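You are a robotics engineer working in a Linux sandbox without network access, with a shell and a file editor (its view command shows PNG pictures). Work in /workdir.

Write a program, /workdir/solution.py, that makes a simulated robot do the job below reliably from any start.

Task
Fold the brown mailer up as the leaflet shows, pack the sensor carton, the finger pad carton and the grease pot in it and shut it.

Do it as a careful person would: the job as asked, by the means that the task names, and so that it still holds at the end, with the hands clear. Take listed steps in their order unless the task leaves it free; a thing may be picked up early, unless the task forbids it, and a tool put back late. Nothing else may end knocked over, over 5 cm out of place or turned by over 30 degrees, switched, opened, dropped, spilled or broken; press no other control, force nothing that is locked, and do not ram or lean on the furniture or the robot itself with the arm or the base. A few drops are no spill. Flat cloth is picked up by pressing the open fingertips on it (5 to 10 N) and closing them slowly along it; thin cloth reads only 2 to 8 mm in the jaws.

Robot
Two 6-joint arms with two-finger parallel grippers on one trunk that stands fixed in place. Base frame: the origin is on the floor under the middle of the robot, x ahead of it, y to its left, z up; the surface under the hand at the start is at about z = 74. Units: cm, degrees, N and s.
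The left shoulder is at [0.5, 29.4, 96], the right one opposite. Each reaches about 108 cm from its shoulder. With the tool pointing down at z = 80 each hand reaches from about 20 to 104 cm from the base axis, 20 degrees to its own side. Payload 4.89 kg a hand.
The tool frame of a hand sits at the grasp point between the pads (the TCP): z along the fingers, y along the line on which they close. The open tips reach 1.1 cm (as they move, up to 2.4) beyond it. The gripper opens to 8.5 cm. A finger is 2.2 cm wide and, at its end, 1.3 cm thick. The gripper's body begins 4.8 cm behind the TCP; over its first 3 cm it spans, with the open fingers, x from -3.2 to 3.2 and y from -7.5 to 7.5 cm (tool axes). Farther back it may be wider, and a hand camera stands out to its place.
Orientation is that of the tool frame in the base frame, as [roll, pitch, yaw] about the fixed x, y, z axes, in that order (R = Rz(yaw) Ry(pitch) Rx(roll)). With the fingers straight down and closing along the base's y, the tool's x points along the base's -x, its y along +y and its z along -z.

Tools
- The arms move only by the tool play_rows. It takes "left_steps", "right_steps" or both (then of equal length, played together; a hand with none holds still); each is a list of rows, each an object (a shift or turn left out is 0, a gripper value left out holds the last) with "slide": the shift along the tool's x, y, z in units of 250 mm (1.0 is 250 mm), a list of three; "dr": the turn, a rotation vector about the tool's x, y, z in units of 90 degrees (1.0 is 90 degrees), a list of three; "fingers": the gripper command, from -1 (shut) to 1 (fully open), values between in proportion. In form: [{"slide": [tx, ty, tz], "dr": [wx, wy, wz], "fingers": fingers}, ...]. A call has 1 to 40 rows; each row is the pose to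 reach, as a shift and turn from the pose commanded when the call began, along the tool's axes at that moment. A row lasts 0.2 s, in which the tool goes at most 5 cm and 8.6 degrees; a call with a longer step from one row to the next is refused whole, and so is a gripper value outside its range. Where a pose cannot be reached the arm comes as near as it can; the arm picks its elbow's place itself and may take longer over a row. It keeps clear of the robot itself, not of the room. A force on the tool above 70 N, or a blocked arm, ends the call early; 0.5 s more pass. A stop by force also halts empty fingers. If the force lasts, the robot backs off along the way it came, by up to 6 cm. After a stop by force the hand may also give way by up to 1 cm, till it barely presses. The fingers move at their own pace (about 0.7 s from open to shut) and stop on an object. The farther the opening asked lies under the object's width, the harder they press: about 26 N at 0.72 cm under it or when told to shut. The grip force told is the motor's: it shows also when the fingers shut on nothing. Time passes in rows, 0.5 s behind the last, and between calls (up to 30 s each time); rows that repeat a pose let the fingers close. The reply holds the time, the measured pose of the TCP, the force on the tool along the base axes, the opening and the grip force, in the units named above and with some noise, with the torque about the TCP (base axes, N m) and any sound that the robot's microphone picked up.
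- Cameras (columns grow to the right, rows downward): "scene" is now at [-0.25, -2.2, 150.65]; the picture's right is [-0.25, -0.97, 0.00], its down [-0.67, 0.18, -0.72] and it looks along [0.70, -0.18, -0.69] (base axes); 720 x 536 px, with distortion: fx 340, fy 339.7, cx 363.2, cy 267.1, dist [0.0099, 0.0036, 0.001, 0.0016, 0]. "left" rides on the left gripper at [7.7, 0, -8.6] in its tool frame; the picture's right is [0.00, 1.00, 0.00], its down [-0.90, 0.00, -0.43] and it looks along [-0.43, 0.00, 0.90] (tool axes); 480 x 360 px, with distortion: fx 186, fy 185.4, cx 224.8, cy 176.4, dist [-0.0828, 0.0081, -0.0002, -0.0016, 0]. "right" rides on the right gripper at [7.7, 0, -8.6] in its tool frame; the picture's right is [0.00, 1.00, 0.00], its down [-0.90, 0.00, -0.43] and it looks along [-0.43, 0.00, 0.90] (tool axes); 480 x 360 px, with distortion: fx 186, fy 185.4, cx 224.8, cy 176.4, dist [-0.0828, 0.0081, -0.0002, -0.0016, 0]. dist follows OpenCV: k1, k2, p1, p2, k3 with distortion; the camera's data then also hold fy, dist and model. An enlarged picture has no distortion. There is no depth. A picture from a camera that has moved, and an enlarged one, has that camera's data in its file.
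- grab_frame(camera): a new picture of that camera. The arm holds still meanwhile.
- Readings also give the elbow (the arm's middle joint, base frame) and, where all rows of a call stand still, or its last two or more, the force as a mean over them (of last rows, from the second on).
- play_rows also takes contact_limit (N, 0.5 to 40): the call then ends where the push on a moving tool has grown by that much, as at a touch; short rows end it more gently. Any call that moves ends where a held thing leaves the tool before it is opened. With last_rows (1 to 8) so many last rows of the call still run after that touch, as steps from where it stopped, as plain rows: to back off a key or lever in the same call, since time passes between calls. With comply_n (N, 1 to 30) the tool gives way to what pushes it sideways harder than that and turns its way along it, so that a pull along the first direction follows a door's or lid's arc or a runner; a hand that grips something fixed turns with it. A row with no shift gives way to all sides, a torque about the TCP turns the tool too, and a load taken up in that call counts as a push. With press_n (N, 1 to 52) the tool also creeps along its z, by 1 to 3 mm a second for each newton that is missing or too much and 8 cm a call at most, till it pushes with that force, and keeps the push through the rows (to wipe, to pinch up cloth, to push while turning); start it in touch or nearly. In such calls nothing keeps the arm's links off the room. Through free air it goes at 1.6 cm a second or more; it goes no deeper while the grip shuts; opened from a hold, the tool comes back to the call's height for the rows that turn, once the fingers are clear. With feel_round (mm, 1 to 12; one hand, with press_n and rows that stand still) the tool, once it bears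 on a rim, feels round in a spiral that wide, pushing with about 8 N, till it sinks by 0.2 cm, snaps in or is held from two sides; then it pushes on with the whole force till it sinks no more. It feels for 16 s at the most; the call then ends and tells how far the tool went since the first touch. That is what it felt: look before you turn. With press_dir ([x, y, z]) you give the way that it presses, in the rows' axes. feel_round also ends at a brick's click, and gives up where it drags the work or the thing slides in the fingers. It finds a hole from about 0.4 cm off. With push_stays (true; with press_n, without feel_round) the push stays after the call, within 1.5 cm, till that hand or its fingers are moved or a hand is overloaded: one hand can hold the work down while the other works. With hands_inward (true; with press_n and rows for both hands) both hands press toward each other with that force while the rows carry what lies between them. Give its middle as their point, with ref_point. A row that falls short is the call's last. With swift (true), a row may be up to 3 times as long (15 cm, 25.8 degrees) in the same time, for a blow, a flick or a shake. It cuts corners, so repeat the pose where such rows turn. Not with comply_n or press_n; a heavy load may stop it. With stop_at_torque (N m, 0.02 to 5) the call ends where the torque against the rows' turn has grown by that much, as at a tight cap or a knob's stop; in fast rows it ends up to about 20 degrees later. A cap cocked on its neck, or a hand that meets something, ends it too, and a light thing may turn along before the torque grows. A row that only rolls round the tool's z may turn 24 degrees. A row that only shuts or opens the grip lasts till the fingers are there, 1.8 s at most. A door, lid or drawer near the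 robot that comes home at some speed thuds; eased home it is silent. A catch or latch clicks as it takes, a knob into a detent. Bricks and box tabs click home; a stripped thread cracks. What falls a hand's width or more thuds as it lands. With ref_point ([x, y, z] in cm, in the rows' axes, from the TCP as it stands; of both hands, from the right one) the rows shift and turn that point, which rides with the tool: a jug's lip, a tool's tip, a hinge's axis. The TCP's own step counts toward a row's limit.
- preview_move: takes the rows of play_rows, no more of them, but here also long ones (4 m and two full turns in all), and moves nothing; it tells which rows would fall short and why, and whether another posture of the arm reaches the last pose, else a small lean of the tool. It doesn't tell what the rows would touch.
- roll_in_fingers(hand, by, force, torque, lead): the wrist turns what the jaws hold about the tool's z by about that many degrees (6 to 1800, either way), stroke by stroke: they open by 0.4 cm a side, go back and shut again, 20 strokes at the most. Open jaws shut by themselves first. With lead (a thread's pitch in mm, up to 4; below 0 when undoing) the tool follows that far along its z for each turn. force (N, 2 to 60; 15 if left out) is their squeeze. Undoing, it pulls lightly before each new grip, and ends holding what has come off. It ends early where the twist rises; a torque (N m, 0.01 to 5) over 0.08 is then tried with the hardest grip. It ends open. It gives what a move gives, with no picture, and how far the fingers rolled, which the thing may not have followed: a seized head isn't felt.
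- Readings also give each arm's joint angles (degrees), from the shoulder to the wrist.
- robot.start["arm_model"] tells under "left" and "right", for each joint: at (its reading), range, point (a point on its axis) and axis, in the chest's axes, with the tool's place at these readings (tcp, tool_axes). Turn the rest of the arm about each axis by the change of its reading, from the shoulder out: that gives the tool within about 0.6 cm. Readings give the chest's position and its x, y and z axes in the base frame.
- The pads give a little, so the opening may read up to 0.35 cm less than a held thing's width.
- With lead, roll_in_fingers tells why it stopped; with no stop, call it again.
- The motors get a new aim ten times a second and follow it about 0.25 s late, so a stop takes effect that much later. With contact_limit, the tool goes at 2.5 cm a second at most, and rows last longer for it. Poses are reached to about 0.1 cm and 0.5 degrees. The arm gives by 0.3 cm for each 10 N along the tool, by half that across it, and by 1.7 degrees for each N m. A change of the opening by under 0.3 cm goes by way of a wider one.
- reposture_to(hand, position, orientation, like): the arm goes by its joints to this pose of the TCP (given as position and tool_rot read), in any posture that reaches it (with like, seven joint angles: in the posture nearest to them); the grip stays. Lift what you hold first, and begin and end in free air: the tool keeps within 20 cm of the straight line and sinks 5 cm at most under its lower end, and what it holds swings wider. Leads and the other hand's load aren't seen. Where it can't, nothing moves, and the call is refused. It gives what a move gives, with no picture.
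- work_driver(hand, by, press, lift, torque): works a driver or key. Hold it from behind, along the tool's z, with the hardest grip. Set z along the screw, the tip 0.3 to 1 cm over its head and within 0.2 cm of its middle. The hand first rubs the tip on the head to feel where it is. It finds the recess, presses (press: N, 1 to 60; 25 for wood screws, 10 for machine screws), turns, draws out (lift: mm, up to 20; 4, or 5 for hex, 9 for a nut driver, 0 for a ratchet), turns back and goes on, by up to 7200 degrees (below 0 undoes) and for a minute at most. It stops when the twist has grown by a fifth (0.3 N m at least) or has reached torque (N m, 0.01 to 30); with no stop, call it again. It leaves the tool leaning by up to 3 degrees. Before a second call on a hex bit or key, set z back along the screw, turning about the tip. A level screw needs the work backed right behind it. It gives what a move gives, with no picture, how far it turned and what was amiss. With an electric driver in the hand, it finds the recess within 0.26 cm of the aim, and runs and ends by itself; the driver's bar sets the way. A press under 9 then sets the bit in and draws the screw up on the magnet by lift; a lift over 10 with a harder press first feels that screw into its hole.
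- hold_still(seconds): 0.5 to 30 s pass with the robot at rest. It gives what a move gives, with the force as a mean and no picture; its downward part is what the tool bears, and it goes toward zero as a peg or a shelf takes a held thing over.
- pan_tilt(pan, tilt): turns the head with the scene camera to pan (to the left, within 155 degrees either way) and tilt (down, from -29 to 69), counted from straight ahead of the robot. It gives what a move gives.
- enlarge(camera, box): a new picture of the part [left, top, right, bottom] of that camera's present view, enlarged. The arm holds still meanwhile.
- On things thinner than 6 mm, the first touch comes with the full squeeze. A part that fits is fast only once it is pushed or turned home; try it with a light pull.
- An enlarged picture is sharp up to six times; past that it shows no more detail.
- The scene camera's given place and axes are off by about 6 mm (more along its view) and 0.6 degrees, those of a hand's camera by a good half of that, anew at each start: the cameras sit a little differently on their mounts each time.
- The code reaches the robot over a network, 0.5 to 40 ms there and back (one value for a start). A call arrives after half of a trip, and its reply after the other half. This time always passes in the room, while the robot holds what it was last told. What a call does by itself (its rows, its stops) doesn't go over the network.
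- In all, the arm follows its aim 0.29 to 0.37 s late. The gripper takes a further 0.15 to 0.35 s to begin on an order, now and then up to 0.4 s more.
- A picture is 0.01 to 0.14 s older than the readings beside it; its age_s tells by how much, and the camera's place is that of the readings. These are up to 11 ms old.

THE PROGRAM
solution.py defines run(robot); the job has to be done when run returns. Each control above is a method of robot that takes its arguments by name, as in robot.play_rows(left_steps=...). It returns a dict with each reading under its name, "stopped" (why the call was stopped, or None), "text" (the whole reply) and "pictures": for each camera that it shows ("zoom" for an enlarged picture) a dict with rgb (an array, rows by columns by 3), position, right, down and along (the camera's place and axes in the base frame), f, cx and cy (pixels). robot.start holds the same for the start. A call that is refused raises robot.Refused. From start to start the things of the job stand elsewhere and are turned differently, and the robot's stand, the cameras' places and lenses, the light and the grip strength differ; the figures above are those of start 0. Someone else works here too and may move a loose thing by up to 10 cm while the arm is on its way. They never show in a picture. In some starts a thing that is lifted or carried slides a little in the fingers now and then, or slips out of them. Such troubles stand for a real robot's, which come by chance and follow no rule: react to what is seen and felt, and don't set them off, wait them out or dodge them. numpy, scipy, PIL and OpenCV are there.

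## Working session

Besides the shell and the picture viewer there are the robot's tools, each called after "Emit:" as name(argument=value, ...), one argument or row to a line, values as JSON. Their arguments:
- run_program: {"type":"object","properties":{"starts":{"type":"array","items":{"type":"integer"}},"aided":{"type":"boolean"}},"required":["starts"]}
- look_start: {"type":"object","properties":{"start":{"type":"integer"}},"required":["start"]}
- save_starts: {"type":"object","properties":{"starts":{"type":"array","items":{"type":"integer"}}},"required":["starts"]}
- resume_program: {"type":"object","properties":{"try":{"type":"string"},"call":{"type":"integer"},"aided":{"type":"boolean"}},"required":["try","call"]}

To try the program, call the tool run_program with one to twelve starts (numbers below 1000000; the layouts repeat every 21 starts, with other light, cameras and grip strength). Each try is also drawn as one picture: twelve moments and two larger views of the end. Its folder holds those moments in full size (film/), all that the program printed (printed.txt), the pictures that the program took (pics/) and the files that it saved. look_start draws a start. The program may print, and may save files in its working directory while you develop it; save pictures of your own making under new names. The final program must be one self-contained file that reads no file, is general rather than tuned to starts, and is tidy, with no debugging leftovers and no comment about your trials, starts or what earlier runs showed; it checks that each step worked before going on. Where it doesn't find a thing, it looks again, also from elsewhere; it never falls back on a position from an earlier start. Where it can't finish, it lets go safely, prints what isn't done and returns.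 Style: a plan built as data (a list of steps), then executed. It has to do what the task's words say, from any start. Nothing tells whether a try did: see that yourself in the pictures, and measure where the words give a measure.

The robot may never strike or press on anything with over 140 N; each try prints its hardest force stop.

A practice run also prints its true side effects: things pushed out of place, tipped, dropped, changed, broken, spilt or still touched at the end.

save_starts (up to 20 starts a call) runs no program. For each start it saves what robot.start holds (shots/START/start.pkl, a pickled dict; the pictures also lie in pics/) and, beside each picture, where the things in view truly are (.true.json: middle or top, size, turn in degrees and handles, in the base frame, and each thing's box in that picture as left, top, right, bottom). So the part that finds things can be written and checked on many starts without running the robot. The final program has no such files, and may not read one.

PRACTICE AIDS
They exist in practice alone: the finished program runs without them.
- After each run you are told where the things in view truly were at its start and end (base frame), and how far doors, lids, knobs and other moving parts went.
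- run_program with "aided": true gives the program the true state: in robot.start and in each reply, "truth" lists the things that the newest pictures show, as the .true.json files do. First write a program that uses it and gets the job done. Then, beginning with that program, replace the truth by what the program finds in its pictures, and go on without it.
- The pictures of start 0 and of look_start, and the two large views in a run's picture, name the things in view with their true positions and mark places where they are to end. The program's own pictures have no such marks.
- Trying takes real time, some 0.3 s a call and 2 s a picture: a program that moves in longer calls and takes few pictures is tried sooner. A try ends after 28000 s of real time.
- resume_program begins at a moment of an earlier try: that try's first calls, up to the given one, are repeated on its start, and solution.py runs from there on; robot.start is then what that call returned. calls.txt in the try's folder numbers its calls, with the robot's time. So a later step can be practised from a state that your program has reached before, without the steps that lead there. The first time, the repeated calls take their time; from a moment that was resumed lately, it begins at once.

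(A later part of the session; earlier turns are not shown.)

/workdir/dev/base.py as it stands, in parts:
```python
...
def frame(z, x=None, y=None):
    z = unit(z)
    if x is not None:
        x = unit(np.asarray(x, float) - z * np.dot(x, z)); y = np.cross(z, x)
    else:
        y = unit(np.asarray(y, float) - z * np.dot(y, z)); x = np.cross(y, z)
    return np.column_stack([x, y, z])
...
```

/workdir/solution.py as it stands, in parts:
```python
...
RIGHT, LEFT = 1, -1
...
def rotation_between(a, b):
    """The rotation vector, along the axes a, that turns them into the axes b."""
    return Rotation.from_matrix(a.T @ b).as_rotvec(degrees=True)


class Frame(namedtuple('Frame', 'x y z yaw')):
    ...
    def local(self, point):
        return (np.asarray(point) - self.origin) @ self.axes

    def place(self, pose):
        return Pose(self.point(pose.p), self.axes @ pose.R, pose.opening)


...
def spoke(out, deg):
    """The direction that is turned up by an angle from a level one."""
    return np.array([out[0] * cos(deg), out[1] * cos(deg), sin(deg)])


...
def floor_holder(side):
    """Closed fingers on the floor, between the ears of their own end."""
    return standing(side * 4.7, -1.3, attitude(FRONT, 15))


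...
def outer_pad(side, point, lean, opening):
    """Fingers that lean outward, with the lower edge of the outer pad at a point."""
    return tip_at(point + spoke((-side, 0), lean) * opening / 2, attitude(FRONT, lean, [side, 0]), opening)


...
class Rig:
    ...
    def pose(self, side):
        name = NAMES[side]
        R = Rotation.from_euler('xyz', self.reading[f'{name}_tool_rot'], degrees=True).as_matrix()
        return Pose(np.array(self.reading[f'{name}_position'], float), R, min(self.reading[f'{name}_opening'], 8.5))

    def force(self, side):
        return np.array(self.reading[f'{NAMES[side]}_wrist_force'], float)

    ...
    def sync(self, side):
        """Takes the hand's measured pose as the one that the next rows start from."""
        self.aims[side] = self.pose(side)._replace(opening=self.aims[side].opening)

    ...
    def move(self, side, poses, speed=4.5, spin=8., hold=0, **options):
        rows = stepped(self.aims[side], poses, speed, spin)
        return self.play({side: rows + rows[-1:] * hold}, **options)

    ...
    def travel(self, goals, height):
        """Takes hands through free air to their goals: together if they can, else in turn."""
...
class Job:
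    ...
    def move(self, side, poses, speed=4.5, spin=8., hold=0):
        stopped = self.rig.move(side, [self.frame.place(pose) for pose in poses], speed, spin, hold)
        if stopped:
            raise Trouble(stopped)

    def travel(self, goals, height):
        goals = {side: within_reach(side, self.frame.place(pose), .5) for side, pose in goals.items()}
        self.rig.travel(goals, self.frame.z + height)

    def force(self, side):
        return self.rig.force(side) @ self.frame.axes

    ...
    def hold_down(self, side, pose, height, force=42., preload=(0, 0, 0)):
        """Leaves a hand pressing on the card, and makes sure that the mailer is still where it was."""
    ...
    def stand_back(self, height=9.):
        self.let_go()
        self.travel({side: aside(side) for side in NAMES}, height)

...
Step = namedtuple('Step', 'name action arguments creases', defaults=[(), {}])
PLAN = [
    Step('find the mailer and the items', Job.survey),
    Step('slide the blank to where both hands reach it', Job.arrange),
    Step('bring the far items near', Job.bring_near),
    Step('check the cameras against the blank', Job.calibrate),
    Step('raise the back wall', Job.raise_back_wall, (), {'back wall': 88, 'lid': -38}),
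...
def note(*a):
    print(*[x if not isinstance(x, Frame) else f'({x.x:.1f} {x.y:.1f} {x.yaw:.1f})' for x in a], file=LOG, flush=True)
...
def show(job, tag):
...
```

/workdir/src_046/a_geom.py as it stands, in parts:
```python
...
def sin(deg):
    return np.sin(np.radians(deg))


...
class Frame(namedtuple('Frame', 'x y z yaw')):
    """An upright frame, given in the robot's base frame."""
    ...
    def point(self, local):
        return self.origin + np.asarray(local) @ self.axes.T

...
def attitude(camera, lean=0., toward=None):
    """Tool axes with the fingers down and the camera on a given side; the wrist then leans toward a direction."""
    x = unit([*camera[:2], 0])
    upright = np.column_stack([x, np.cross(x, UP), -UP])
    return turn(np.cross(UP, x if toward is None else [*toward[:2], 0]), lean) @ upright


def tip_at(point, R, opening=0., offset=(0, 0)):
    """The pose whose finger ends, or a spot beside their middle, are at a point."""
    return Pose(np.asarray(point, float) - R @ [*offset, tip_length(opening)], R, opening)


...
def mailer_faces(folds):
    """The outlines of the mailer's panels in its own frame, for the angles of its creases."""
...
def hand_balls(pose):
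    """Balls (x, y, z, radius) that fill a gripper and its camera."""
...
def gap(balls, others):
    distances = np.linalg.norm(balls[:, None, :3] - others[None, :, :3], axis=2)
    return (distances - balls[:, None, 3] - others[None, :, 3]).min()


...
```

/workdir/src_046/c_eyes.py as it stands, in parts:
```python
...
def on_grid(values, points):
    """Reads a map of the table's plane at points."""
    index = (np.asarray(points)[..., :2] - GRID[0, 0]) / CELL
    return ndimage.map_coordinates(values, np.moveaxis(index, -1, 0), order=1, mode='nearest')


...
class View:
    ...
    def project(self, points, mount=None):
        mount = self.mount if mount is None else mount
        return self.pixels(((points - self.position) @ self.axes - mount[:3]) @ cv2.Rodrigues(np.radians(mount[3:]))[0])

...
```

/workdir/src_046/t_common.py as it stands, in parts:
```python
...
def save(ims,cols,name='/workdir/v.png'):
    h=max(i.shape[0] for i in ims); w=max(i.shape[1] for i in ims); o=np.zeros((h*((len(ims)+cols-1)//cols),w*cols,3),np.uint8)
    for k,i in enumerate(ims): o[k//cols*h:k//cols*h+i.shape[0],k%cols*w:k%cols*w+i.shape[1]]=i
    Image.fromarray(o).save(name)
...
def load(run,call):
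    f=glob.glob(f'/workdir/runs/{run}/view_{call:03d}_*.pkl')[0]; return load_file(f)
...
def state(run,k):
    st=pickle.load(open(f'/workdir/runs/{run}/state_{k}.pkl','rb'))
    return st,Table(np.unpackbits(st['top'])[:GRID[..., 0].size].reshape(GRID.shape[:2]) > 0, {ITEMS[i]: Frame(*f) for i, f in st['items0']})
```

View /workdir/runs/047_start155/film.png

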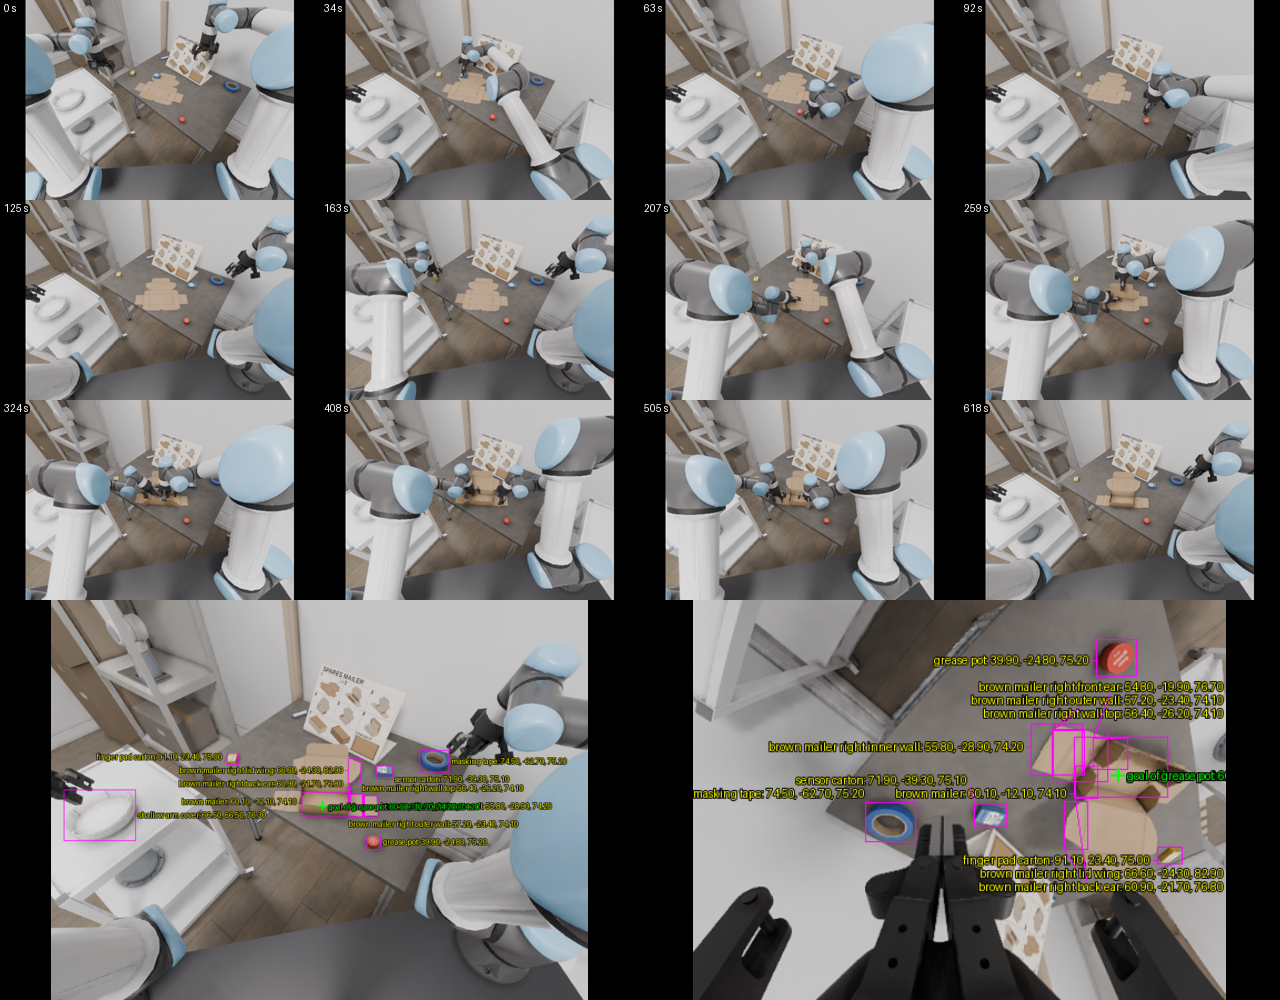

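```bash
cd /workdir; cat > src/t21.py <<'EOF'
v=load('047_start155',191); st,table=state('047_start155',8); F=Frame(*st['frame']); G=Frame(*st['goal'])
for f in (F,G): print(f, on_grid(table.room,f.point([[-20,-2.5,0],[-20,-4.6,0],[-14,-5,0],[-21,-3.6,0],[-21,-1.4,0]])))
im=v.lens['rgb'].copy()
for p in v.project(F.point(np.array([[-20.75,-3.6,0],[-20.75,-1.4,0],[-19.85,-3.6,0],[-19.85,-1.4,0]]))): cv2.circle(im,tuple(np.round(p).astype(int).tolist()),2,(255,0,0),-1)
save([im],1)
EOF
./ot t21.py; ./sec 047_start155 1 3 120 | cut -c1-1500
```

```text
Frame(x=np.float64(61.67743113273122), y=np.float64(-12.016921246123651), z=np.float64(74.0), yaw=np.float64(-103.84020417764856)) [2.85373483 1.11186523 3.82540306 1.41713627 3.28543711]
Frame(x=np.float64(62.0), y=np.float64(-12.0), z=74.0, yaw=-105) [3.40055821 1.58921475 4.23333496 1.9541938  3.85414508]
#8 sight s right 0.93 (91.2 -1.0 163.7) e[-0.18 -0.13 1]|#10 sight s right 0.91 (91.3 -1.1 162.7) e[-0.09 -0.17 -0]|13 gripped 4.01|15 set down 4.01 0.00|#18 sight s right 0.93 (71.7 -39.7 163.1) e[-0.21 -0.41 1]|#20 sight g right 0.94 (44.2 -16.8 -5.6) e[-0.24 -0.29 0]|#21 JUMP grease pot [44.4, -16.5, 75.2] [48.7, -10.5, 75.2] [ 47. 50. 104.] [ 44. -17. 80.]|#22 JUMP grease pot [48.7, -10.5, 75.2] [50.1, -8.6, 75.2] [ 47. 50. 104.] [ 44. -17. 77.]|23 gripped 0.00|#26 sight g right 0.52 (49.9 -8.8 -14.6) e[-0.19 -0.15 0]|#28 sight g scene 0.95 (51.7 -9.4 -2.7) e[1.57 -0.80 0]|#30 sight g right 0.95 (49.9 -8.8 -7.8) e[-0.23 -0.22 0]|33 gripped 3.98|35 set down 3.98 0.00|#38 sight g right 0.93 (39.6 -25.1 -3.3) e[-0.27 -0.29 0]|41 found 0.99 e[0.05 -0.43 0.4]|#46 stop: row 5 (left hand): the held thing left the tool; the commanded p|47 slid e[-0.20 0.13 6.2]|49 found 1.00 e[-0.03 -0.46 0.2]|52 found 0.89 e[0.03 -0.21 -0.1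]|#57 stop: row 5 (right hand): the held thing left the tool; the commanded |58 slid e[-0.05 0.03 -0.1]|60 found 1.00 e[0.00 -0.30 -0.5]|#63 sight f left 0.96 (97.3 21.9 83.5) e[-0.05 0.42 0]|66 gripped 3.59|68 set down 3.59 0.00|#71 sight f left 0.95 (91.1 23.8 83.4) e[-0.03 0.40 -1]|
```

View /workdir/v.png

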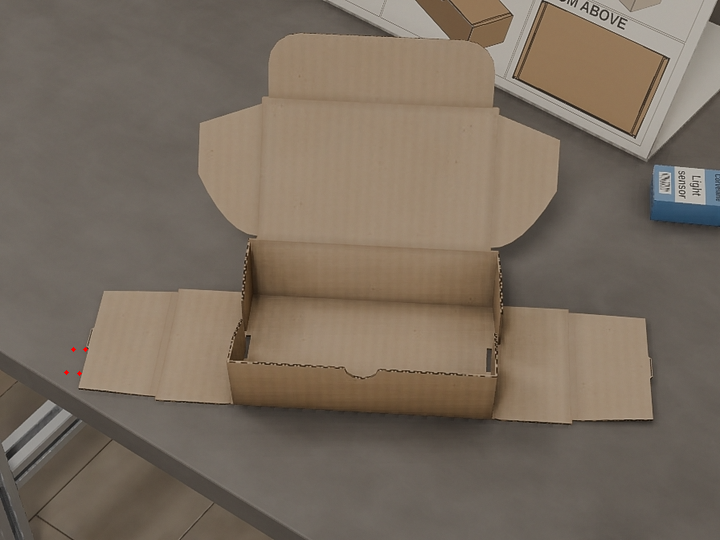

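```bash
cd /workdir; for r in 148 149 151 163 166; do ./sec 047_start$r 8 10 200 | tr '|' '\n' | grep -E 'feel|42 |pinched|compressed|off|V |astride|shut|down|open|top|click' | sed -E 's/[rl]F\[[-0-9 ]* (4[0-9]|2[0-4])\] ?//g' | tr '\n' '|' | cut -c1-900; echo; echo; done
cat > src/t22.py <<'EOF'
for lean in (14,20,26):
  for v in (-3.6,):
    H=hand_balls(tip_at([8.7, v, 5.45], attitude([1, 0], lean), 0., (-1.1, 0))); H=H[H[:,3]>1.4]; o=[]
    for lid,tuck in ((100,64),(115,64),(125,64),(135,64),(143,64),(143,98),(152,116),(165,110)):
        P=np.vstack(mailer_faces({'back wall':88,'lid':lid-88,'tuck flap':tuck,'left lid wing':85,'right lid wing':85,'front wall':90,'right outer wall':90,'right wall top':90,'right inner wall':90})); P=P[P[:,2]>6]
        o.append(round(gap(np.column_stack([P,np.zeros(len(P))]),H),1))
    print(lean,v,o)
EOF
./ot t22.py
```

```text
 feel 0.04/1 0.01/1 0.05/0|171 42 -0.02 lF[-6 -1 4] LIW=33 LWT=12|175 pinched lF[11 2 -1] lo0.32 LIW=28 LOW=11 LWT=26|178 pinched lF[8 -1 -9] lo0.29 LIW=28 LOW=51 LWT=26|193 compressed 2.8 lF[-20 -6 30] LIW=-38 LOW=55 LWT=91|195 off lF[-0 -0 0] LIW=-12 LWT=50|200 V LBE=91 LIW=-6 LOW=90 LWT=72|205 astride BW=85 LFE=89 LIW=65 LWT=95|206 shut o0.65 lF[0 1 -4] LIW=100 LWT=80|207 down o0.65 lF[-4 -5 13]|209 open lF[-0 -1 0]| !! heard: click|211 top lF[1 -4 10] LIW=90 LWT=90|


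142 held 0.94 0.31 FW=85| feel 0.02/6 0.08/0 0.04/1 0.02/2|150 42 -0.26 lF[-8 -1 6] LIW=32 LWT=11|154 pinched lF[15 1 0] lo0.22 LIW=45 LOW=8|157 pinched lF[5 -1 -3] lo0.22 LIW=50 LOW=45 LWT=10|165 compressed 4.2 lF[-12 -3 10] LIW=-52 LOW=41 LWT=118 e[0.27 0.21 -0.5]|167 off lF[-0 -0 -0] LIW=-21 LOW=47 LWT=67|172 V LIW=-16 LOW=88 LWT=84|177 astride lF[3 -0 -1] LFE=89 LIW=69 LWT=95|178 shut o0.62 lF[5 0 -1] LIW=105 LWT=75|179 down o0.62 |181 open lF[-0 0 -0] LIW=91 LWT=88| !! heard: click|183 top lF[0 -3 15] LIW=88 LWT=91|


 feel 0.07/1 0.05/1 0.01/3|159 42 -0.05 lF[-6 3 4] LIW=30 LWT=14|163 pinched lF[13 1 -0] lo0.27 LIW=17 LOW=11 LWT=38|166 pinched lF[8 1 -8] lo0.27 LIW=18 LOW=51 LWT=37|181 compressed 2.8 lF[-20 -7 36] LIW=-3 LOW=62 LWT=49|183 off lF[0 0 0] LIW=8 LOW=48 LWT=29|188 V LBE=94 LIW=18 LOW=91 LWT=50|193 astride lF[-2 0 2] LBE=90 LIW=67 LWT=96|#194 stop: row 9 (left hand): the held thing left the tool; the commanded p|195 shut o0.66 lF[-4 1 -5] LFE=90 LIW=107 LWT=73|196 down o0.66 lF[-4 -3 14]|198 open lF[-1 -1 0]|200 top lF[-1 -3 15]|202 V lF[1 1 1]|207 astride lF[-0 -0 -1]|208 shut o0.66 lF[-3 1 -5] LIW=103 LWT=78|209 down o0.66 lF[-2 -3 13]|211 open lF[-1 -1 -0]| !! heard: click|213 top lF[2 -6 14] LIW=85 LWT=96|


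 feel 0.03/0 0.04/1 0.00/1|171 42 -0.06 lF[-6 -0 3] LIW=30 LWT=13|175 pinched lF[13 -1 1] lo0.22 BW=83 LIW=11 LOW=11 LWT=44|178 pinched lF[9 -1 -9] lo0.22 LIW=6 LOW=49 LWT=49|193 compressed 2.8 lF[-23 -6 38] LIW=-4 LOW=58 LWT=54 e[0.03 0.26 -1.0]|195 off lF[-0 0 -1] LIW=8 LWT=30|200 V LBE=93 LIW=18 LOW=91 LWT=48|205 astride LBE=89 LFE=89 LIW=67 LWT=94|#206 stop: row 8 (left hand): the held thing left the tool; the commanded p|207 shut o0.67 lF[4 -4 -3] LIW=106 LWT=74|208 down o0.67 lF[2 -7 16]|210 open lF[-1 0 0] LIW=102 LWT=77| !! heard: click|212 top lF[-2 -5 13] LIW=91 LWT=88|


 feel 0.07/-0 0.01/0 0.01/0|157 42 -0.12 lF[-4 1 3] LIW=31 LWT=13|161 pinched lF[10 0 -0] lo0.22 LIW=43 LOW=10|164 pinched lF[6 1 -6] lo0.22 LBE=85 LIW=46 LOW=49 LWT=10|176 compressed 3.4 LIW=-43 LWT=101 e[0.24 0.33 -0.9]|178 off lF[0 0 -0] LIW=-14 LWT=57|182 V LBE=92 LIW=-9 LOW=88 LWT=74|187 astride LBE=89 LIW=91|188 shut o0.64 lF[7 -2 -0] BW=81 LFE=90 LIW=109|189 down o0.64 lF[-1 -7 13]|191 open lF[-0 -0 -1] LIW=106|193 top lF[-1 -3 13]|195 V lF[-0 1 -0]|200 astride|#201 stop: row 12 (left hand): the held thing left the tool; the commanded |202 shut o0.65 lF[5 -0 -6] e[0.12 0.14 0.1]|203 down o0.65 lF[3 -7 14]|205 open lF[1 -0 -0] LIW=102 LWT=77|207 top lF[-1 -5 12] LIW=97 LWT=82|209 V lF[-0 -0 1]|214 astride|215 shut o0.65 lF[-3 2 1] LWT=85|216 down o0.65 lF[-3 -2 12]|218 open lF[-1 -0 -0]| !! heard: click|220 top lF[0 -3 12] LIW=90 LWT=89|


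14 -3.6 [np.float64(1.1), np.float64(0.0), np.float64(0.7), np.float64(0.9), np.float64(1.0), np.float64(1.0), np.float64(1.1), np.float64(1.9)]
20 -3.6 [np.float64(1.7), np.float64(0.6), np.float64(1.2), np.float64(1.4), np.float64(1.5), np.float64(1.5), np.float64(1.5), np.float64(2.1)]
26 -3.6 [np.float64(2.1), np.float64(1.4), np.float64(1.6), np.float64(1.8), np.float64(1.9), np.float64(1.9), np.float64(1.9), np.float64(2.4)]
```

```bash
cd /workdir; cat > exp/probe.py <<'EOF'

def probe(self, side):
    rig = self.rig; level = spoke((side, 0), 0)
    self.hold_down(-side, floor_holder(-side), 8, preload=(side * 4, 0, 0))
    self.travel({side: outer_pad(side, np.array([side * 20.6, -2.5, 2.]), 5, 5.)}, 9)
    def go(d, h, lean, v=-2.5, sp=.3):
        P = lambda d, h: outer_pad(side, np.array([side * (19.85 + d), v, h]), lean, 5.)
        self.move(side, [P(d, h)], sp, hold=3)
        e = self.frame.local(rig.pose(side).p) - P(0, 0).p; f = self.force(side)
        return f'{e[0]*side:.2f},{e[2]:.2f}/{f@level:.0f},{f[2]:.0f}'
    go(.9, .5, 5); rig.sync(side)
    note('tilt', np.round(rotation_between(self.frame.place(outer_pad(side, np.zeros(3), 5, 5.)).R, rig.pose(side).R), 2), rig.pose(side).opening)
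    note('table', *[go(.9, h, 5) for h in (.2, .1, .05, 0, -.05, -.1, -.2, -.3)])
    go(.9, .6, 5); go(-1.8, .6, 5)
    note('card', *[go(-1.8, h, 5) for h in (.35, .25, .2, .15, .1, 0, -.1)])
    for lean, h in ((5, .03), (5, -.12), (2.5, .0), (2.5, -.12)):
        go(-.5, .8, lean); go(.9, .8, lean); go(.7, h, lean)
        note('edge', lean, h, *[go(d, h, lean) for d in (.45, .2, .05, -.1, -.25, -.4, -.55)])
        show(self, 'edge')
    go(.9, 1, 5)
PLAN[8] = Step('probe', probe, (LEFT,))
EOF
./build resume=047_start155:8 until=8; cat exp/probe.py >> solution.py
```

```text
try 047_start155 call 170
1983 linesbash: exp/probe.py: Not a directory
cat: exp/probe.py: Not a directory
```

```bash
cd /workdir; mkdir -p /tmp/exp; cat > /tmp/exp/probe.py <<'EOF'

def probe(self, side):
    rig = self.rig; level = spoke((side, 0), 0)
    self.hold_down(-side, floor_holder(-side), 8, preload=(side * 4, 0, 0))
    self.travel({side: outer_pad(side, np.array([side * 20.6, -2.5, 2.]), 5, 5.)}, 9)
    def go(d, h, lean, v=-2.5, sp=.3):
        P = lambda d, h: outer_pad(side, np.array([side * (19.85 + d), v, h]), lean, 5.)
        self.move(side, [P(d, h)], sp, hold=3)
        e = self.frame.local(rig.pose(side).p) - P(0, 0).p; f = self.force(side)
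        return f'{e[0]*side:.2f},{e[2]:.2f}/{f@level:.0f},{f[2]:.0f}'
    go(.9, .5, 5); rig.sync(side)
    note('tilt', np.round(rotation_between(self.frame.place(outer_pad(side, np.zeros(3), 5, 5.)).R, rig.pose(side).R), 2), rig.pose(side).opening)
    note('table', *[go(.9, h, 5) for h in (.2, .1, .05, 0, -.05, -.1, -.2, -.3)])
    go(.9, .6, 5); go(-1.8, .6, 5)
    note('card', *[go(-1.8, h, 5) for h in (.35, .25, .2, .15, .1, 0, -.1)])
    for lean, h in ((5, .03), (5, -.12), (2.5, .0), (2.5, -.12)):
        go(-.5, .8, lean); go(.9, .8, lean); go(.7, h, lean)
        note('edge', lean, h, *[go(d, h, lean) for d in (.45, .2, .05, -.1, -.25, -.4, -.55)])
        show(self, 'edge')
    go(.9, 1, 5)
PLAN[8] = Step('probe', probe, (LEFT,))
EOF
cat /tmp/exp/probe.py >> solution.py; tail -3 solution.py
```

```text
        show(self, 'edge')
    go(.9, 1, 5)
PLAN[8] = Step('probe', probe, (LEFT,))
```

Emit:
resume_program(
  try="047_start155",
  call=170,
  aided=true,
)

```text
start 155: the program ran to its end; ended at 568 s after 68 calls; force stops 0; side effects: none; picture: runs/048_start155/film.png
truly, at the start (base frame, cm): brown mailer middle [72.0, -1.6, 74.1], turned -114.0 degrees; sensor carton middle [91.4, -0.9, 75.3], turned 163.0 degrees; brown mailer inside top [72.4, -1.7, 74.2], turned -114.0 degrees; finger pad carton middle [97.3, 21.5, 75.0], turned -97.0 degrees; grease pot middle [44.4, -16.5, 75.2], turned -29.0 degrees; brown mailer left front ear middle [69.7, 11.6, 74.1], turned to -0.0 degrees (shut 90.0, open 0.0); brown mailer left inner wall middle [79.2, 14.2, 74.1], turned to -0.0 degrees (shut 90.0, open 0.0); brown mailer left wall top middle [78.0, 11.7, 74.1], turned to -0.0 degrees (shut 90.0, open 0.0); brown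 mailer right inner wall middle [64.9, -17.3, 74.1], turned to -0.0 degrees (shut 90.0, open 0.0); brown mailer right wall top middle [66.0, -14.8, 74.1], turned to -0.0 degrees (shut 90.0, open 0.0); brown mailer left outer wall middle [76.9, 9.1, 74.1], turned to 0.0 degrees (shut 90.0, open 0.0); brown mailer right back ear middle [74.3, -14.7, 74.1], turned to 0.0 degrees (shut 90.0, open 0.0); brown mailer right outer wall middle [67.2, -12.2, 74.1], turned to -0.0 degrees (shut 90.0, open 0.0); brown mailer right lid wing middle [81.9, -17.2, 74.1], turned to 0.0 degrees (shut 90.0, open 0.0); mailer leaflet middle [99.3, -31.0, 87.3], turned -139.0 degrees; brown mailer right front ear middle [60.6, -8.5, 74.1], turned to -0.0 degrees (shut 90.0, open 0.0)
truly, at the end (base frame, cm): brown mailer middle [61.4, -11.9, 74.1], turned -103.0 degrees; sensor carton middle [71.9, -39.3, 75.1], turned 163.0 degrees; brown mailer inside top [61.8, -12.0, 74.2], turned -103.0 degrees; finger pad carton middle [91.1, 23.5, 75.0], turned -97.0 degrees; grease pot middle [39.8, -24.9, 75.2], turned -33.0 degrees; brown mailer right inner wall middle [57.5, -28.8, 74.2], turned to 0.2 degrees (shut 90.0, open 0.0); shallow arm cover middle [66.5, 66.5, 76.3], turned -135.0 degrees; brown mailer right lid wing middle [68.1, -23.9, 83.0], turned to 0.0 degrees (shut 90.0, open 0.0); brown mailer right wall top middle [58.1, -26.1, 74.1], turned to 0.1 degrees (shut 90.0, open 0.0); brown mailer right outer wall middle [58.7, -23.3, 74.1], turned to 0.3 degrees (shut 90.0, open 0.0); brown mailer right front ear middle [56.4, -19.9, 76.7], turned to 89.3 degrees (shut 90.0, open 0.0); masking tape middle [74.5, -62.7, 75.2], turned -135.0 degrees; brown mailer right back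 ear middle [62.5, -21.6, 76.8], turned to 82.0 degrees (shut 90.0, open 0.0)
truly, parts that move: brown mailer left front ear turns from 90 (shut) to 0 (open) degrees: -0 at the start, -64.4 to 164.8 on the way, 95.6 at the end; brown mailer left inner wall turns from 90 (shut) to 0 (open) degrees: -0 at the start, -0.2 to 0.1 on the way, -0 at the end; brown mailer left wall top turns from 90 (shut) to 0 (open) degrees: -0 at the start, -0.1 to 2.7 on the way, -0 at the end; brown mailer right inner wall turns from 90 (shut) to 0 (open) degrees: -0 at the start, -0 to 0.3 on the way, 0.2 at the end; brown mailer right wall top turns from 90 (shut) to 0 (open) degrees: -0 at the start, -0 to 1.3 on the way, 0.1 at the end; brown mailer left outer wall turns from 90 (shut) to 0 (open) degrees: 0 at the start, -0.3 to 0.3 on the way, 0.1 at the end; brown mailer right back ear turns from 90 (shut) to 0 (open) degrees: 0 at the start, -74.8 to 141.2 on the way, 82 at the end; brown mailer right outer wall turns from 90 (shut) to 0 (open) degrees: -0 at the start, -0.2 to 0.3 on the way, 0.3 at the end
The mailer is folded, packed and shut.
```

```bash
cd /workdir; cut -c1-260 runs/048_start155/log.txt
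```

```text
== 8 probe at call 170
#175 456s held 0.95 0.11 rF[-1 -1 42] BW=83 FW=86 LBE=87 LFE=96 L=-36 RBE=82 RFE=89 e[-0.19 0.12 0.8]
tilt [ 0.2  -0.09  0.17] 5.04
table 0.81,0.18/-0,0 0.83,0.13/0,-1 0.86,0.08/-0,0 0.93,0.01/1,4 0.92,0.00/2,3 0.92,0.00/1,3 0.94,-0.01/-1,7 0.97,-0.03/-0,10
card -1.81,0.22/0,0 -1.82,0.18/-0,4 -1.82,0.18/0,3 -1.86,0.17/2,2 -1.87,0.17/2,3 -1.84,0.13/-0,8 -1.81,0.12/1,8
edge 5 0.03 0.46,0.00/1,2 0.24,-0.02/2,3 0.02,0.00/1,3 -0.11,0.08/1,3 -0.17,0.11/2,4 -0.34,0.12/2,3 -0.46,0.10/3,5
#204 506s edge lF[-3 0 5]
edge 5 -0.12 0.55,-0.02/2,4 0.26,-0.01/2,4 0.09,-0.01/2,3 0.00,-0.01/2,3 -0.16,0.03/4,7 -0.32,0.09/5,7 -0.43,0.10/3,7
#214 523s edge lF[-3 0 7]
edge 2.5 0.0 0.40,-0.01/-0,1 0.13,0.01/-1,2 0.09,-0.01/1,4 -0.04,-0.01/2,0 -0.20,0.11/2,4 -0.31,0.11/2,6 -0.54,0.10/2,5
#224 540s edge lF[-2 -0 5]
edge 2.5 -0.12 0.49,-0.04/3,6 0.15,-0.05/3,4 -0.04,-0.04/3,3 -0.06,-0.05/3,4 -0.15,0.02/3,7 -0.22,0.08/4,9 -0.36,0.08/5,8
#234 557s edge lF[-5 -1 8]
#238 568s end rF[-0 -1 0] lF[0 -0 0] e[-0.01 -0.31 0.7]
```

```bash
cd /workdir; cat > src/t23.py <<'EOF'
for run in sorted(glob.glob('/workdir/runs/04[67]*')):
    o=run[-12:]
    for stepname,e in (('fold the left ears','left'),('lock the left','right')):
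        last=None
        for f in sorted(glob.glob(run+'/view_*_scene.pkl')):
            d=pickle.load(open(f,'rb'))
            if d['step'].startswith(stepname): last=d
        if last:
            a=[last['truth'].get(f'{e} {k}',{}).get('now',np.nan) for k in ('outer wall','wall top','inner wall')]
            o+=f"  {e} {a} edge {5.2*sin(a[0])+.48*sin(a[0]+a[1])+5.09*sin(sum(a)):.2f}"
    print(o)
EOF
./ot t23.py
```

```text
046_start129  left [0.3, 1.2, -0.2] edge 0.16  right [-1.4, 1.2, 1.1] edge -0.05
046_start130  left [0.3, 1.2, -0.2] edge 0.16  right [-1.7, 1.1, 1.0] edge -0.12
046_start131
046_start132  left [0.3, 1.2, -0.3] edge 0.15  right [-1.4, 1.2, 1.0] edge -0.06
046_start133  left [0.0, 1.2, -0.2] edge 0.10  right [-1.3, 0.9, 0.9] edge -0.08
046_start135  left [0.3, 1.2, -0.2] edge 0.16  right [-1.6, 1.1, 1.1] edge -0.10
046_start136  left [-0.0, 1.2, -0.1] edge 0.11  right [0.9, 1.2, 0.2] edge 0.30
046_start137  left [0.4, 1.2, -0.2] edge 0.17  right [-1.5, 2.9, 0.9] edge 0.08
046_start138  left [-2.7, 1.0, 1.3] edge -0.29  right [-0.9, 0.8, 0.9] edge -0.01
046_start139  left [0.2, 1.2, -0.0] edge 0.15  right [-1.4, 1.1, 1.0] edge -0.07
046_start140  left [0.4, 1.1, -0.2] edge 0.16  right [-2.2, 2.9, 1.1] edge -0.03
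046_start143  left [0.2, 1.2, -0.1] edge 0.15  right [-2.7, 1.1, 1.0] edge -0.31
047_start147  left [-0.0, 1.2, -0.2] edge 0.10  right [0.1, 1.1, 0.1] edge 0.13
047_start148  left [-0.0, 1.2, -0.0] edge 0.12  right [0.8, 1.2, 0.1] edge 0.28
047_start149  left [-0.0, 1.2, -0.1] edge 0.11  right [0.1, 1.1, 0.4] edge 0.16
047_start151  left [-0.0, 1.2, -0.3] edge 0.09  right [0.4, 1.0, -0.1] edge 0.16
047_start155  left [-0.0, 1.2, -0.2] edge 0.10
047_start159  left [-0.0, 1.2, -0.2] edge 0.10  right [0.1, 1.1, 0.4] edge 0.16
047_start162  left [-0.0, 1.2, -0.0] edge 0.12  right [0.3, 1.2, 0.4] edge 0.21
047_start163  left [-0.0, 1.2, -0.1] edge 0.11  right [0.8, 1.2, 0.2] edge 0.28
047_start164  left [-0.0, 1.2, -0.2] edge 0.10  right [0.9, 1.1, 0.4] edge 0.31
047_start165  left [-0.0, 1.2, -0.1] edge 0.11  right [0.3, 1.1, 0.0] edge 0.16
047_start166  left [-0.0, 1.2, -0.1] edge 0.11  right [0.7, 1.1, 0.5] edge 0.28
047_start167  left [-0.0, 1.2, -0.3] edge 0.09  right [0.8, 1.1, 0.5] edge 0.30
```

```bash
cd /workdir; cat > /tmp/exp/probe.py <<'EOF'

def probe(self, side):
  for side in (LEFT, RIGHT):
    rig = self.rig; level = spoke((side, 0), 0)
    self.hold_down(-side, floor_holder(-side), 8, preload=(side * 4, 0, 0))
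    self.travel({side: outer_pad(side, np.array([side * 20.6, -2.5, 2.]), 5, 5.)}, 9)
    def go(d, h, lean, v=-2.5, sp=.3):
        P = lambda d, h: outer_pad(side, np.array([side * (19.85 + d), v, h]), lean, 5.)
        self.move(side, [P(d, h)], sp, hold=2)
        e = self.frame.local(rig.pose(side).p) - P(0, 0).p; f = self.force(side)
        return f'{e[0]*side:.2f},{e[2]:.2f}/{f@level:.0f},{f[2]:.0f}'
    go(.9, .5, 5); rig.sync(side)
    for lean, h, v in ((5, .03, -3.3), (5, .03, 0), (5, .03, 2.9), (5, .03, -2.5), (10, .1, -3.3)):
        go(.9, .5, lean, v, 1.); go(.7, h, lean, v)
        note('edge', side, lean, h, v, *[go(d, h, lean, v) for d in (.3, .05, -.1, -.25, -.4, -.55)])
        show(self, 'edge'); go(.5, .1, lean, v)
    go(.9, 1, 5); self.stand_back()
PLAN[8] = Step('probe', probe, (LEFT,))
EOF
./build resume=047_start155:8 until=8; cat /tmp/exp/probe.py >> solution.py
```

```text
try 047_start155 call 170
1983 lines
```

Emit:
resume_program(
  try="047_start155",
  call=170,
  aided=true,
)

```text
start 155: the program ran to its end; ended at 631 s after 113 calls; force stops 0; side effects: none; picture: runs/049_start155/film.png
truly, at the start (base frame, cm): brown mailer middle [72.0, -1.6, 74.1], turned -114.0 degrees; sensor carton middle [91.4, -0.9, 75.3], turned 163.0 degrees; brown mailer inside top [72.4, -1.7, 74.2], turned -114.0 degrees; finger pad carton middle [97.3, 21.5, 75.0], turned -97.0 degrees; grease pot middle [44.4, -16.5, 75.2], turned -29.0 degrees; brown mailer left front ear middle [69.7, 11.6, 74.1], turned to -0.0 degrees (shut 90.0, open 0.0); brown mailer left inner wall middle [79.2, 14.2, 74.1], turned to -0.0 degrees (shut 90.0, open 0.0); brown mailer left wall top middle [78.0, 11.7, 74.1], turned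 to -0.0 degrees (shut 90.0, open 0.0); brown mailer right inner wall middle [64.9, -17.3, 74.1], turned to -0.0 degrees (shut 90.0, open 0.0); brown mailer right wall top middle [66.0, -14.8, 74.1], turned to -0.0 degrees (shut 90.0, open 0.0); brown mailer left outer wall middle [76.9, 9.1, 74.1], turned to 0.0 degrees (shut 90.0, open 0.0); brown mailer right back ear middle [74.3, -14.7, 74.1], turned to 0.0 degrees (shut 90.0, open 0.0); brown mailer right outer wall middle [67.2, -12.2, 74.1], turned to -0.0 degrees (shut 90.0, open 0.0); brown mailer right lid wing middle [81.9, -17.2, 74.1], turned to 0.0 degrees (shut 90.0, open 0.0); mailer leaflet middle [99.3, -31.0, 87.3], turned -139.0 degrees; brown mailer right front ear middle [60.6, -8.5, 74.1], turned to -0.0 degrees (shut 90.0, open 0.0)
truly, at the end (base frame, cm): brown mailer middle [61.5, -11.9, 74.1], turned -103.0 degrees; sensor carton middle [71.9, -39.3, 75.1], turned 163.0 degrees; brown mailer inside top [61.9, -12.0, 74.2], turned -103.0 degrees; finger pad carton middle [91.1, 23.5, 75.0], turned -97.0 degrees; grease pot middle [39.8, -24.9, 75.2], turned -33.0 degrees; brown mailer right inner wall middle [57.7, -28.8, 74.1], turned to -0.0 degrees (shut 90.0, open 0.0); shallow arm cover middle [66.5, 66.5, 76.3], turned -135.0 degrees; brown mailer right lid wing middle [68.3, -23.9, 83.0], turned to 0.0 degrees (shut 90.0, open 0.0); brown mailer right wall top middle [58.3, -26.1, 74.1], turned to -0.0 degrees (shut 90.0, open 0.0); masking tape middle [74.5, -62.7, 75.2], turned -135.0 degrees; brown mailer right front ear middle [56.5, -19.9, 76.7], turned to 89.2 degrees (shut 90.0, open 0.0); brown mailer right outer wall middle [58.9, -23.3, 74.1], turned to 0.0 degrees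 (shut 90.0, open 0.0); brown mailer right back ear middle [62.6, -21.6, 76.8], turned to 82.0 degrees (shut 90.0, open 0.0)
truly, parts that move: brown mailer left front ear turns from 90 (shut) to 0 (open) degrees: -0 at the start, -0 to 95.7 on the way, 92 at the end; brown mailer left inner wall turns from 90 (shut) to 0 (open) degrees: -0 at the start, -0.2 to -0 on the way, 0 at the end; brown mailer left wall top turns from 90 (shut) to 0 (open) degrees: -0 at the start, -0 to 1.2 on the way, -0 at the end; brown mailer right inner wall turns from 90 (shut) to 0 (open) degrees: -0 at the start, -0 to 0.3 on the way, -0 at the end; brown mailer right wall top turns from 90 (shut) to 0 (open) degrees: -0 at the start, -0 to 0.1 on the way, -0 at the end; brown mailer left outer wall turns from 90 (shut) to 0 (open) degrees: 0 at the start, 0 to 0.2 on the way, 0.2 at the end; brown mailer right back ear turns from 90 (shut) to 0 (open) degrees: 0 at the start, 0 to 82.1 on the way, 82 at the end; brown mailer right outer wall turns from 90 (shut) to 0 (open) degrees: -0 at the start, -0 to 0.1 on the way, 0 at the end
The mailer is folded, packed and shut.
```

```bash
cd /workdir; cut -c1-260 runs/049_start155/log.txt
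```

```text
== 8 probe at call 170
#175 456s held 0.95 0.06 rF[-2 -2 41] BW=83 FW=86 LBE=87 LFE=96 L=-36 RBE=82 RFE=89 e[-0.19 0.12 0.8]
edge -1 5 0.03 -3.3 0.34,0.01/2,4 0.07,0.00/1,2 -0.04,0.02/4,2 -0.10,0.01/6,1 -0.13,-0.01/9,4 -0.16,-0.02/11,2
#185 472s edge lF[-11 -0 2]
edge -1 5 0.03 0 0.30,0.00/1,4 0.19,0.01/5,2 0.14,0.00/8,1 0.06,-0.02/12,1 0.04,-0.03/13,2 -0.01,-0.04/14,1
#194 486s edge rF[1 -2 42] lF[-14 -0 1]
edge -1 5 0.03 2.9 0.27,0.03/0,2 0.04,0.02/1,4 -0.11,0.08/2,5 -0.19,0.14/2,5 -0.31,0.16/3,3 -0.47,0.15/2,3
#203 499s edge lF[-2 0 3]
edge -1 5 0.03 -2.5 0.27,0.02/2,1 0.03,0.03/0,1 -0.13,0.08/2,4 -0.30,0.14/1,3 -0.45,0.16/2,2 -0.51,0.15/3,4
#212 512s edge
edge -1 10 0.1 -3.3 0.25,0.09/2,2 -0.02,0.11/0,2 -0.18,0.11/1,2 -0.30,0.16/2,4 -0.43,0.16/3,4 -0.58,0.17/2,3
#221 526s edge
#230 545s held 0.94 0.34 rF[1 -1 -0] lF[1 -2 42] LFE=93 e[0.11 -0.03 1.1]
edge 1 5 0.03 -3.3 0.43,0.04/1,2 0.14,0.05/1,2 -0.04,0.10/1,3 -0.11,0.12/2,5 -0.26,0.14/2,5 -0.38,0.14/4,7
#240 561s edge rF[4 0 7]
edge 1 5 0.03 0 0.30,0.04/-1,2 0.12,0.09/1,3 0.01,0.14/3,5 -0.06,0.15/4,6 -0.29,0.15/2,4 -0.41,0.15/2,5
#249 574s edge rF[2 1 5]
edge 1 5 0.03 2.9 0.31,0.04/2,2 0.14,0.03/0,2 -0.05,0.04/1,2 -0.20,0.15/1,4 -0.34,0.15/2,3 -0.46,0.15/2,3
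#258 588s edge
edge 1 5 0.03 -2.5 0.28,0.03/1,2 0.05,0.02/0,1 -0.10,0.14/3,4 -0.14,0.13/2,5 -0.31,0.13/2,4 -0.47,0.14/2,4
#267 601s edge
edge 1 10 0.1 -3.3 0.38,0.10/1,0 0.10,0.11/1,1 -0.08,0.18/0,2 -0.24,0.20/1,2 -0.38,0.21/-1,1 -0.46,0.19/2,5
#276 614s edge
#283 631s end rF[-0 1 1] lF[-0 0 -0]
```

```bash
cd /workdir; grep -h 'sprung' runs/047*/log.txt | awk '{printf "%s ",$2}'; echo; for k in 'right front ear' 'right back ear' 'left front ear' 'left back ear' 'left lid wing' 'right lid wing' 'tuck flap' 'ex lid' 'outer wall' 'ex back wall' 'ex front wall'; do echo -n "$k: "; grep -h "   ex" runs/047*/log.txt | grep "$k" | awk '{printf "%s:%s ",$(NF-1),$NF}'; echo; done; grep -E 'UNSAFE|out of reach' runs/047*/log.txt | cut -c1-200; grep -h 'sight' runs/047*/log.txt | awk '$5<0.7' | cut -c1-80
```

```text
0.3 -1.3 0.3 -0.3 -0.4 -0.2 -0.6 -0.4 0.3 -0.5 -0.7 -0.3 -0.2 -0.2 0.7 -0.8 -0.0 -0.3 
right front ear: 95:1.4/0.6 90:1.3/0.7 95:1.5/0.6 95:1.3/0.8 80:1.4/0.9 95:1.3/0.5 95:1.3/0.5 95:1.3/1.1 95:1.6/0.6 95:1.1/0.8 95:1.5/0.5 100:1.7/0.6 
right back ear: 95:1.9/0.8 90:1.7/0.8 95:1.9/0.6 95:1.9/1.2 80:1.8/1.4 95:2.0/0.3 95:1.8/0.9 95:1.9/1.2 95:1.8/1.1 95:1.9/0.8 90:1.7/0.9 95:2.0/0.7 
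left front ear: 95:1.4/0.3 95:1.4/0.3 95:1.5/0.4 95:1.4/0.8 100:1.3/0.8 95:1.4/0.5 90:1.3/0.3 95:1.4/0.8 95:1.7/0.6 90:1.1/0.3 95:1.5/0.3 95:1.7/0.4 
left back ear: 95:1.9/0.7 95:2.0/0.7 95:2.0/0.7 95:2.0/1.2 100:2.1/1.4 95:2.0/0.6 95:2.0/1.2 95:1.9/1.1 95:1.9/1.0 80:1.7/0.9 95:2.0/0.8 95:2.0/1.0 
left lid wing: 95:1.6/0.5 110:0.7/0.7 115:0.6/0.6 115:0.7/0.7 110:0.6/0.7 85:2.1/1.3 100:2.2/1.3 100:1.3/0.7 110:1.7/1.9 85:2.2/2.1 95:1.2/0.5 105:0.7/0.7 
right lid wing: 85:2.2/2.1 100:1.3/0.6 100:1.2/0.4 105:2.2/1.8 80:2.2/0.3 95:1.2/0.2 85:2.3/2.1 95:2.1/0.9 
tuck flap: 60:3.2/2.5 60:3.3/1.5 60:3.2/2.3 60:3.3/2.5 60:3.3/2.8 55:3.2/1.5 55:3.3/2.3 60:3.3/2.3 60:3.3/1.4 60:3.2/-0.1 60:3.3/2.4 75:3.2/1.0 
ex lid: -50:5.3/3.3 -25:7.9/7.2 90:5.4/4.5 -45:5.2/3.3 -25:7.3/6.5 -25:7.3/6.4 -30:7.4/6.4 -25:7.3/6.4 -50:5.1/3.6 -25:7.6/6.7 90:5.3/5.0 -40:5.5/3.9 -50:5.4/3.6 -35:4.7/3.5 -25:7.5/7.0 90:5.6/4.8 -50:5.0/3.7 -30:7.7/6.6 105:5.3/4.9 -40:5.9/3.9 -25:7.9/6.4 105:5.2/4.6 -40:5.3/4.1 -30:7.6/6.6 90:6.2/5.3 -50:5.6/3.8 -30:7.7/6.4 85:6.3/4.7 -45:4.6/3.2 -20:7.3/6.1 95:6.1/4.9 -45:5.1/3.4 
outer wall: 85:4.0/1.3 100:3.9/2.4 85:4.0/1.9 95:4.0/1.3 100:4.2/2.3 100:3.8/1.2 85:4.1/3.3 85:4.0/2.2 95:3.8/0.7 85:4.2/2.6 100:3.9/1.9 85:4.2/3.3 80:4.3/2.7 85:4.4/3.6 80:4.5/1.5 85:4.3/2.3 90:3.9/2.4 100:4.2/2.7 85:4.1/0.8 100:4.2/1.8 
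ex back wall: 95:7.6/4.7 90:7.5/4.2 90:7.3/4.3 95:7.8/4.8 95:7.7/4.5 90:7.0/4.8 95:7.1/4.7 95:8.4/5.4 95:7.5/4.5 90:7.9/4.5 90:5.3/3.7 90:7.2/4.3 
ex front wall: 95:5.4/4.2 95:5.5/4.2 95:5.3/4.1 95:5.4/4.2 95:5.4/4.0 95:5.3/3.7 95:5.3/4.0 95:5.5/4.3 95:5.3/4.0 95:5.4/4.2 95:5.3/4.3 95:5.3/4.3 
runs/047_start165/log.txt:   !! right hand out of reach, approached as far as the arm can: row 1 (row 1: the arm can't take that pose from this posture; short by 0.0 cm and 3.0 degrees)
#26 sight g right 0.52 (49.9 -8.8 -14.6) e[-0.19 -0.15 0]
#327 sight f left 0.00 None 
#251 sight s left 0.00 None 
#253 sight s scene 0.58 (45.0 70.0 81.0) e[-0.06 -0.05 -0]
#254 sight s scene 0.56 (45.0 69.9 80.1) e[-0.07 -0.06 -1]
#256 sight s left 0.00 None 
#258 sight s left 0.00 None 
#41 sight s left 0.67 (92.7 18.5 145.7) e[-0.39 -0.42 -0]
```

```bash
cd /workdir; ./sec 047_start164 13 14 120 | cut -c1-1800; echo; ./sec 047_start163 14 15 120 | cut -c1-1500; echo; grep -B3 -A3 'out of reach' runs/047_start165/log.txt | cut -c1-150
```

```text
241 at [-51.9 16.9]|#244 sight s left 0.95 (47.0 81.9 74.0) e[-0.12 -0.04 -0]|247 gripped 4.03|#248 JUMP sensor carton [47.1, 81.8, 75.1] [45.1, 70.0, 75.1] [42. 56. 83.] [ 48. -50. 105.]|#248 stop: row 12 (left hand): the held thing left the tool; the commanded |SLIP sensor carton|#251 sight s left 0.00 None |#253 sight s scene 0.58 (45.0 70.0 81.0) e[-0.06 -0.05 -0]|#254 sight s scene 0.56 (45.0 69.9 80.1) e[-0.07 -0.06 -1]|#256 sight s left 0.00 None |#258 sight s left 0.00 None |#260 sight s left 0.97 (45.0 70.0 80.5) e[-0.07 0.02 -1]|260 at [-40.7 11.1] TF=20|#262 sight s left 0.95 (44.9 70.0 81.2) e[-0.15 0.01 0]|#263 JUMP sensor carton [45.1, 70.0, 75.1] [42.1, 75.1, 75.1] [45. 70. 80.] [ 48. -50. 105.]|#267 sight s left 0.97 (42.0 75.1 80.8) e[-0.06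 -0.05 -0]|#269 sight s left 0.95 (42.0 75.1 80.8) e[-0.13 -0.04 -0]|272 gripped 4.00|274 set down 4.00 0.00 s(2.6 0.5 1.5 -0)|#277 sight s left 0.89 (48.4 25.3 108.5) e[0.16 0.04 0]|277 at [2.9 0.8] e[0.37 0.09 0.4]|#279 sight s left 0.91 (48.3 25.3 107.7) e[0.11 0.03 -0]|279 aside 2.9 0.7 2.0|#286 sight s left 0.90 (49.1 23.0 107.6) e[0.18 0.01 1]|286 aside 5.4 0.8 2.0 s(5.0 0.5 1.3 -1)|

318 at [-35.4 16. ]|#320 sight f left 0.95 (88.9 15.7 57.2) e[-0.21 -0.04 0]|323 gripped 3.60|#324 JUMP finger pad carton [89.2, 15.8, 75.0] [74.6, 6.7, 75.0] [62. -1. 83.] [ 48. -50. 104.]|#324 stop: row 14 (left hand): the held thing left the tool; the commanded |SLIP finger pad carton|#327 sight f left 0.00 None |#329 sight f scene 0.96 (74.2 6.6 63.5) e[-0.37 -0.10 0]|329 at [-20.9 3.8]|#331 sight f left 0.92 (74.3 6.6 63.1) e[-0.32 -0.11 0]|334 gripped 3.59|336 set down 3.59 0.34 f(-3.0 0.3 1.2 0)|#339 sight f left 0.95 (65.2 -9.1 71.1) e[-0.22 -0.04 0]|339 at [-3.1 0.4] e[-0.47 0.23 -0.1]|#341 sight f left 0.93 (65.2 -9.1 71.0) e[-0.22 -0.04 0]|341 aside -3.1 0.4 1.8|#348 sight f left 0.93 (66.0 -6.9 71.5) e[-0.25 0.01 1]|348 aside -5.5 0.4 1.8 f(-5.1 0.4 1.2 0)|

#390 930s shutting rF[2 12 7] L=36 TF=83
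TROUBLE the lid has caught on something ['shut_lid:1815', 'ease:1806']
#390 930s failed
   !! right hand out of reach, approached as far as the arm can: row 1 (row 1: the arm can't take that pose from this posture; short by 0.0 cm and 3.0
#395 940s found 0.65  rF[0 -0 1] lF[1 1 -1] BW=92 L=16 RLW=85 TF=63 e[-0.07 0.10 -0.4]
#396 940s found 1.00 13 e[-0.06 0.11 -0.5]
#402 958s held 1.00 0.27 lF[0 0 20] LLW=84
```

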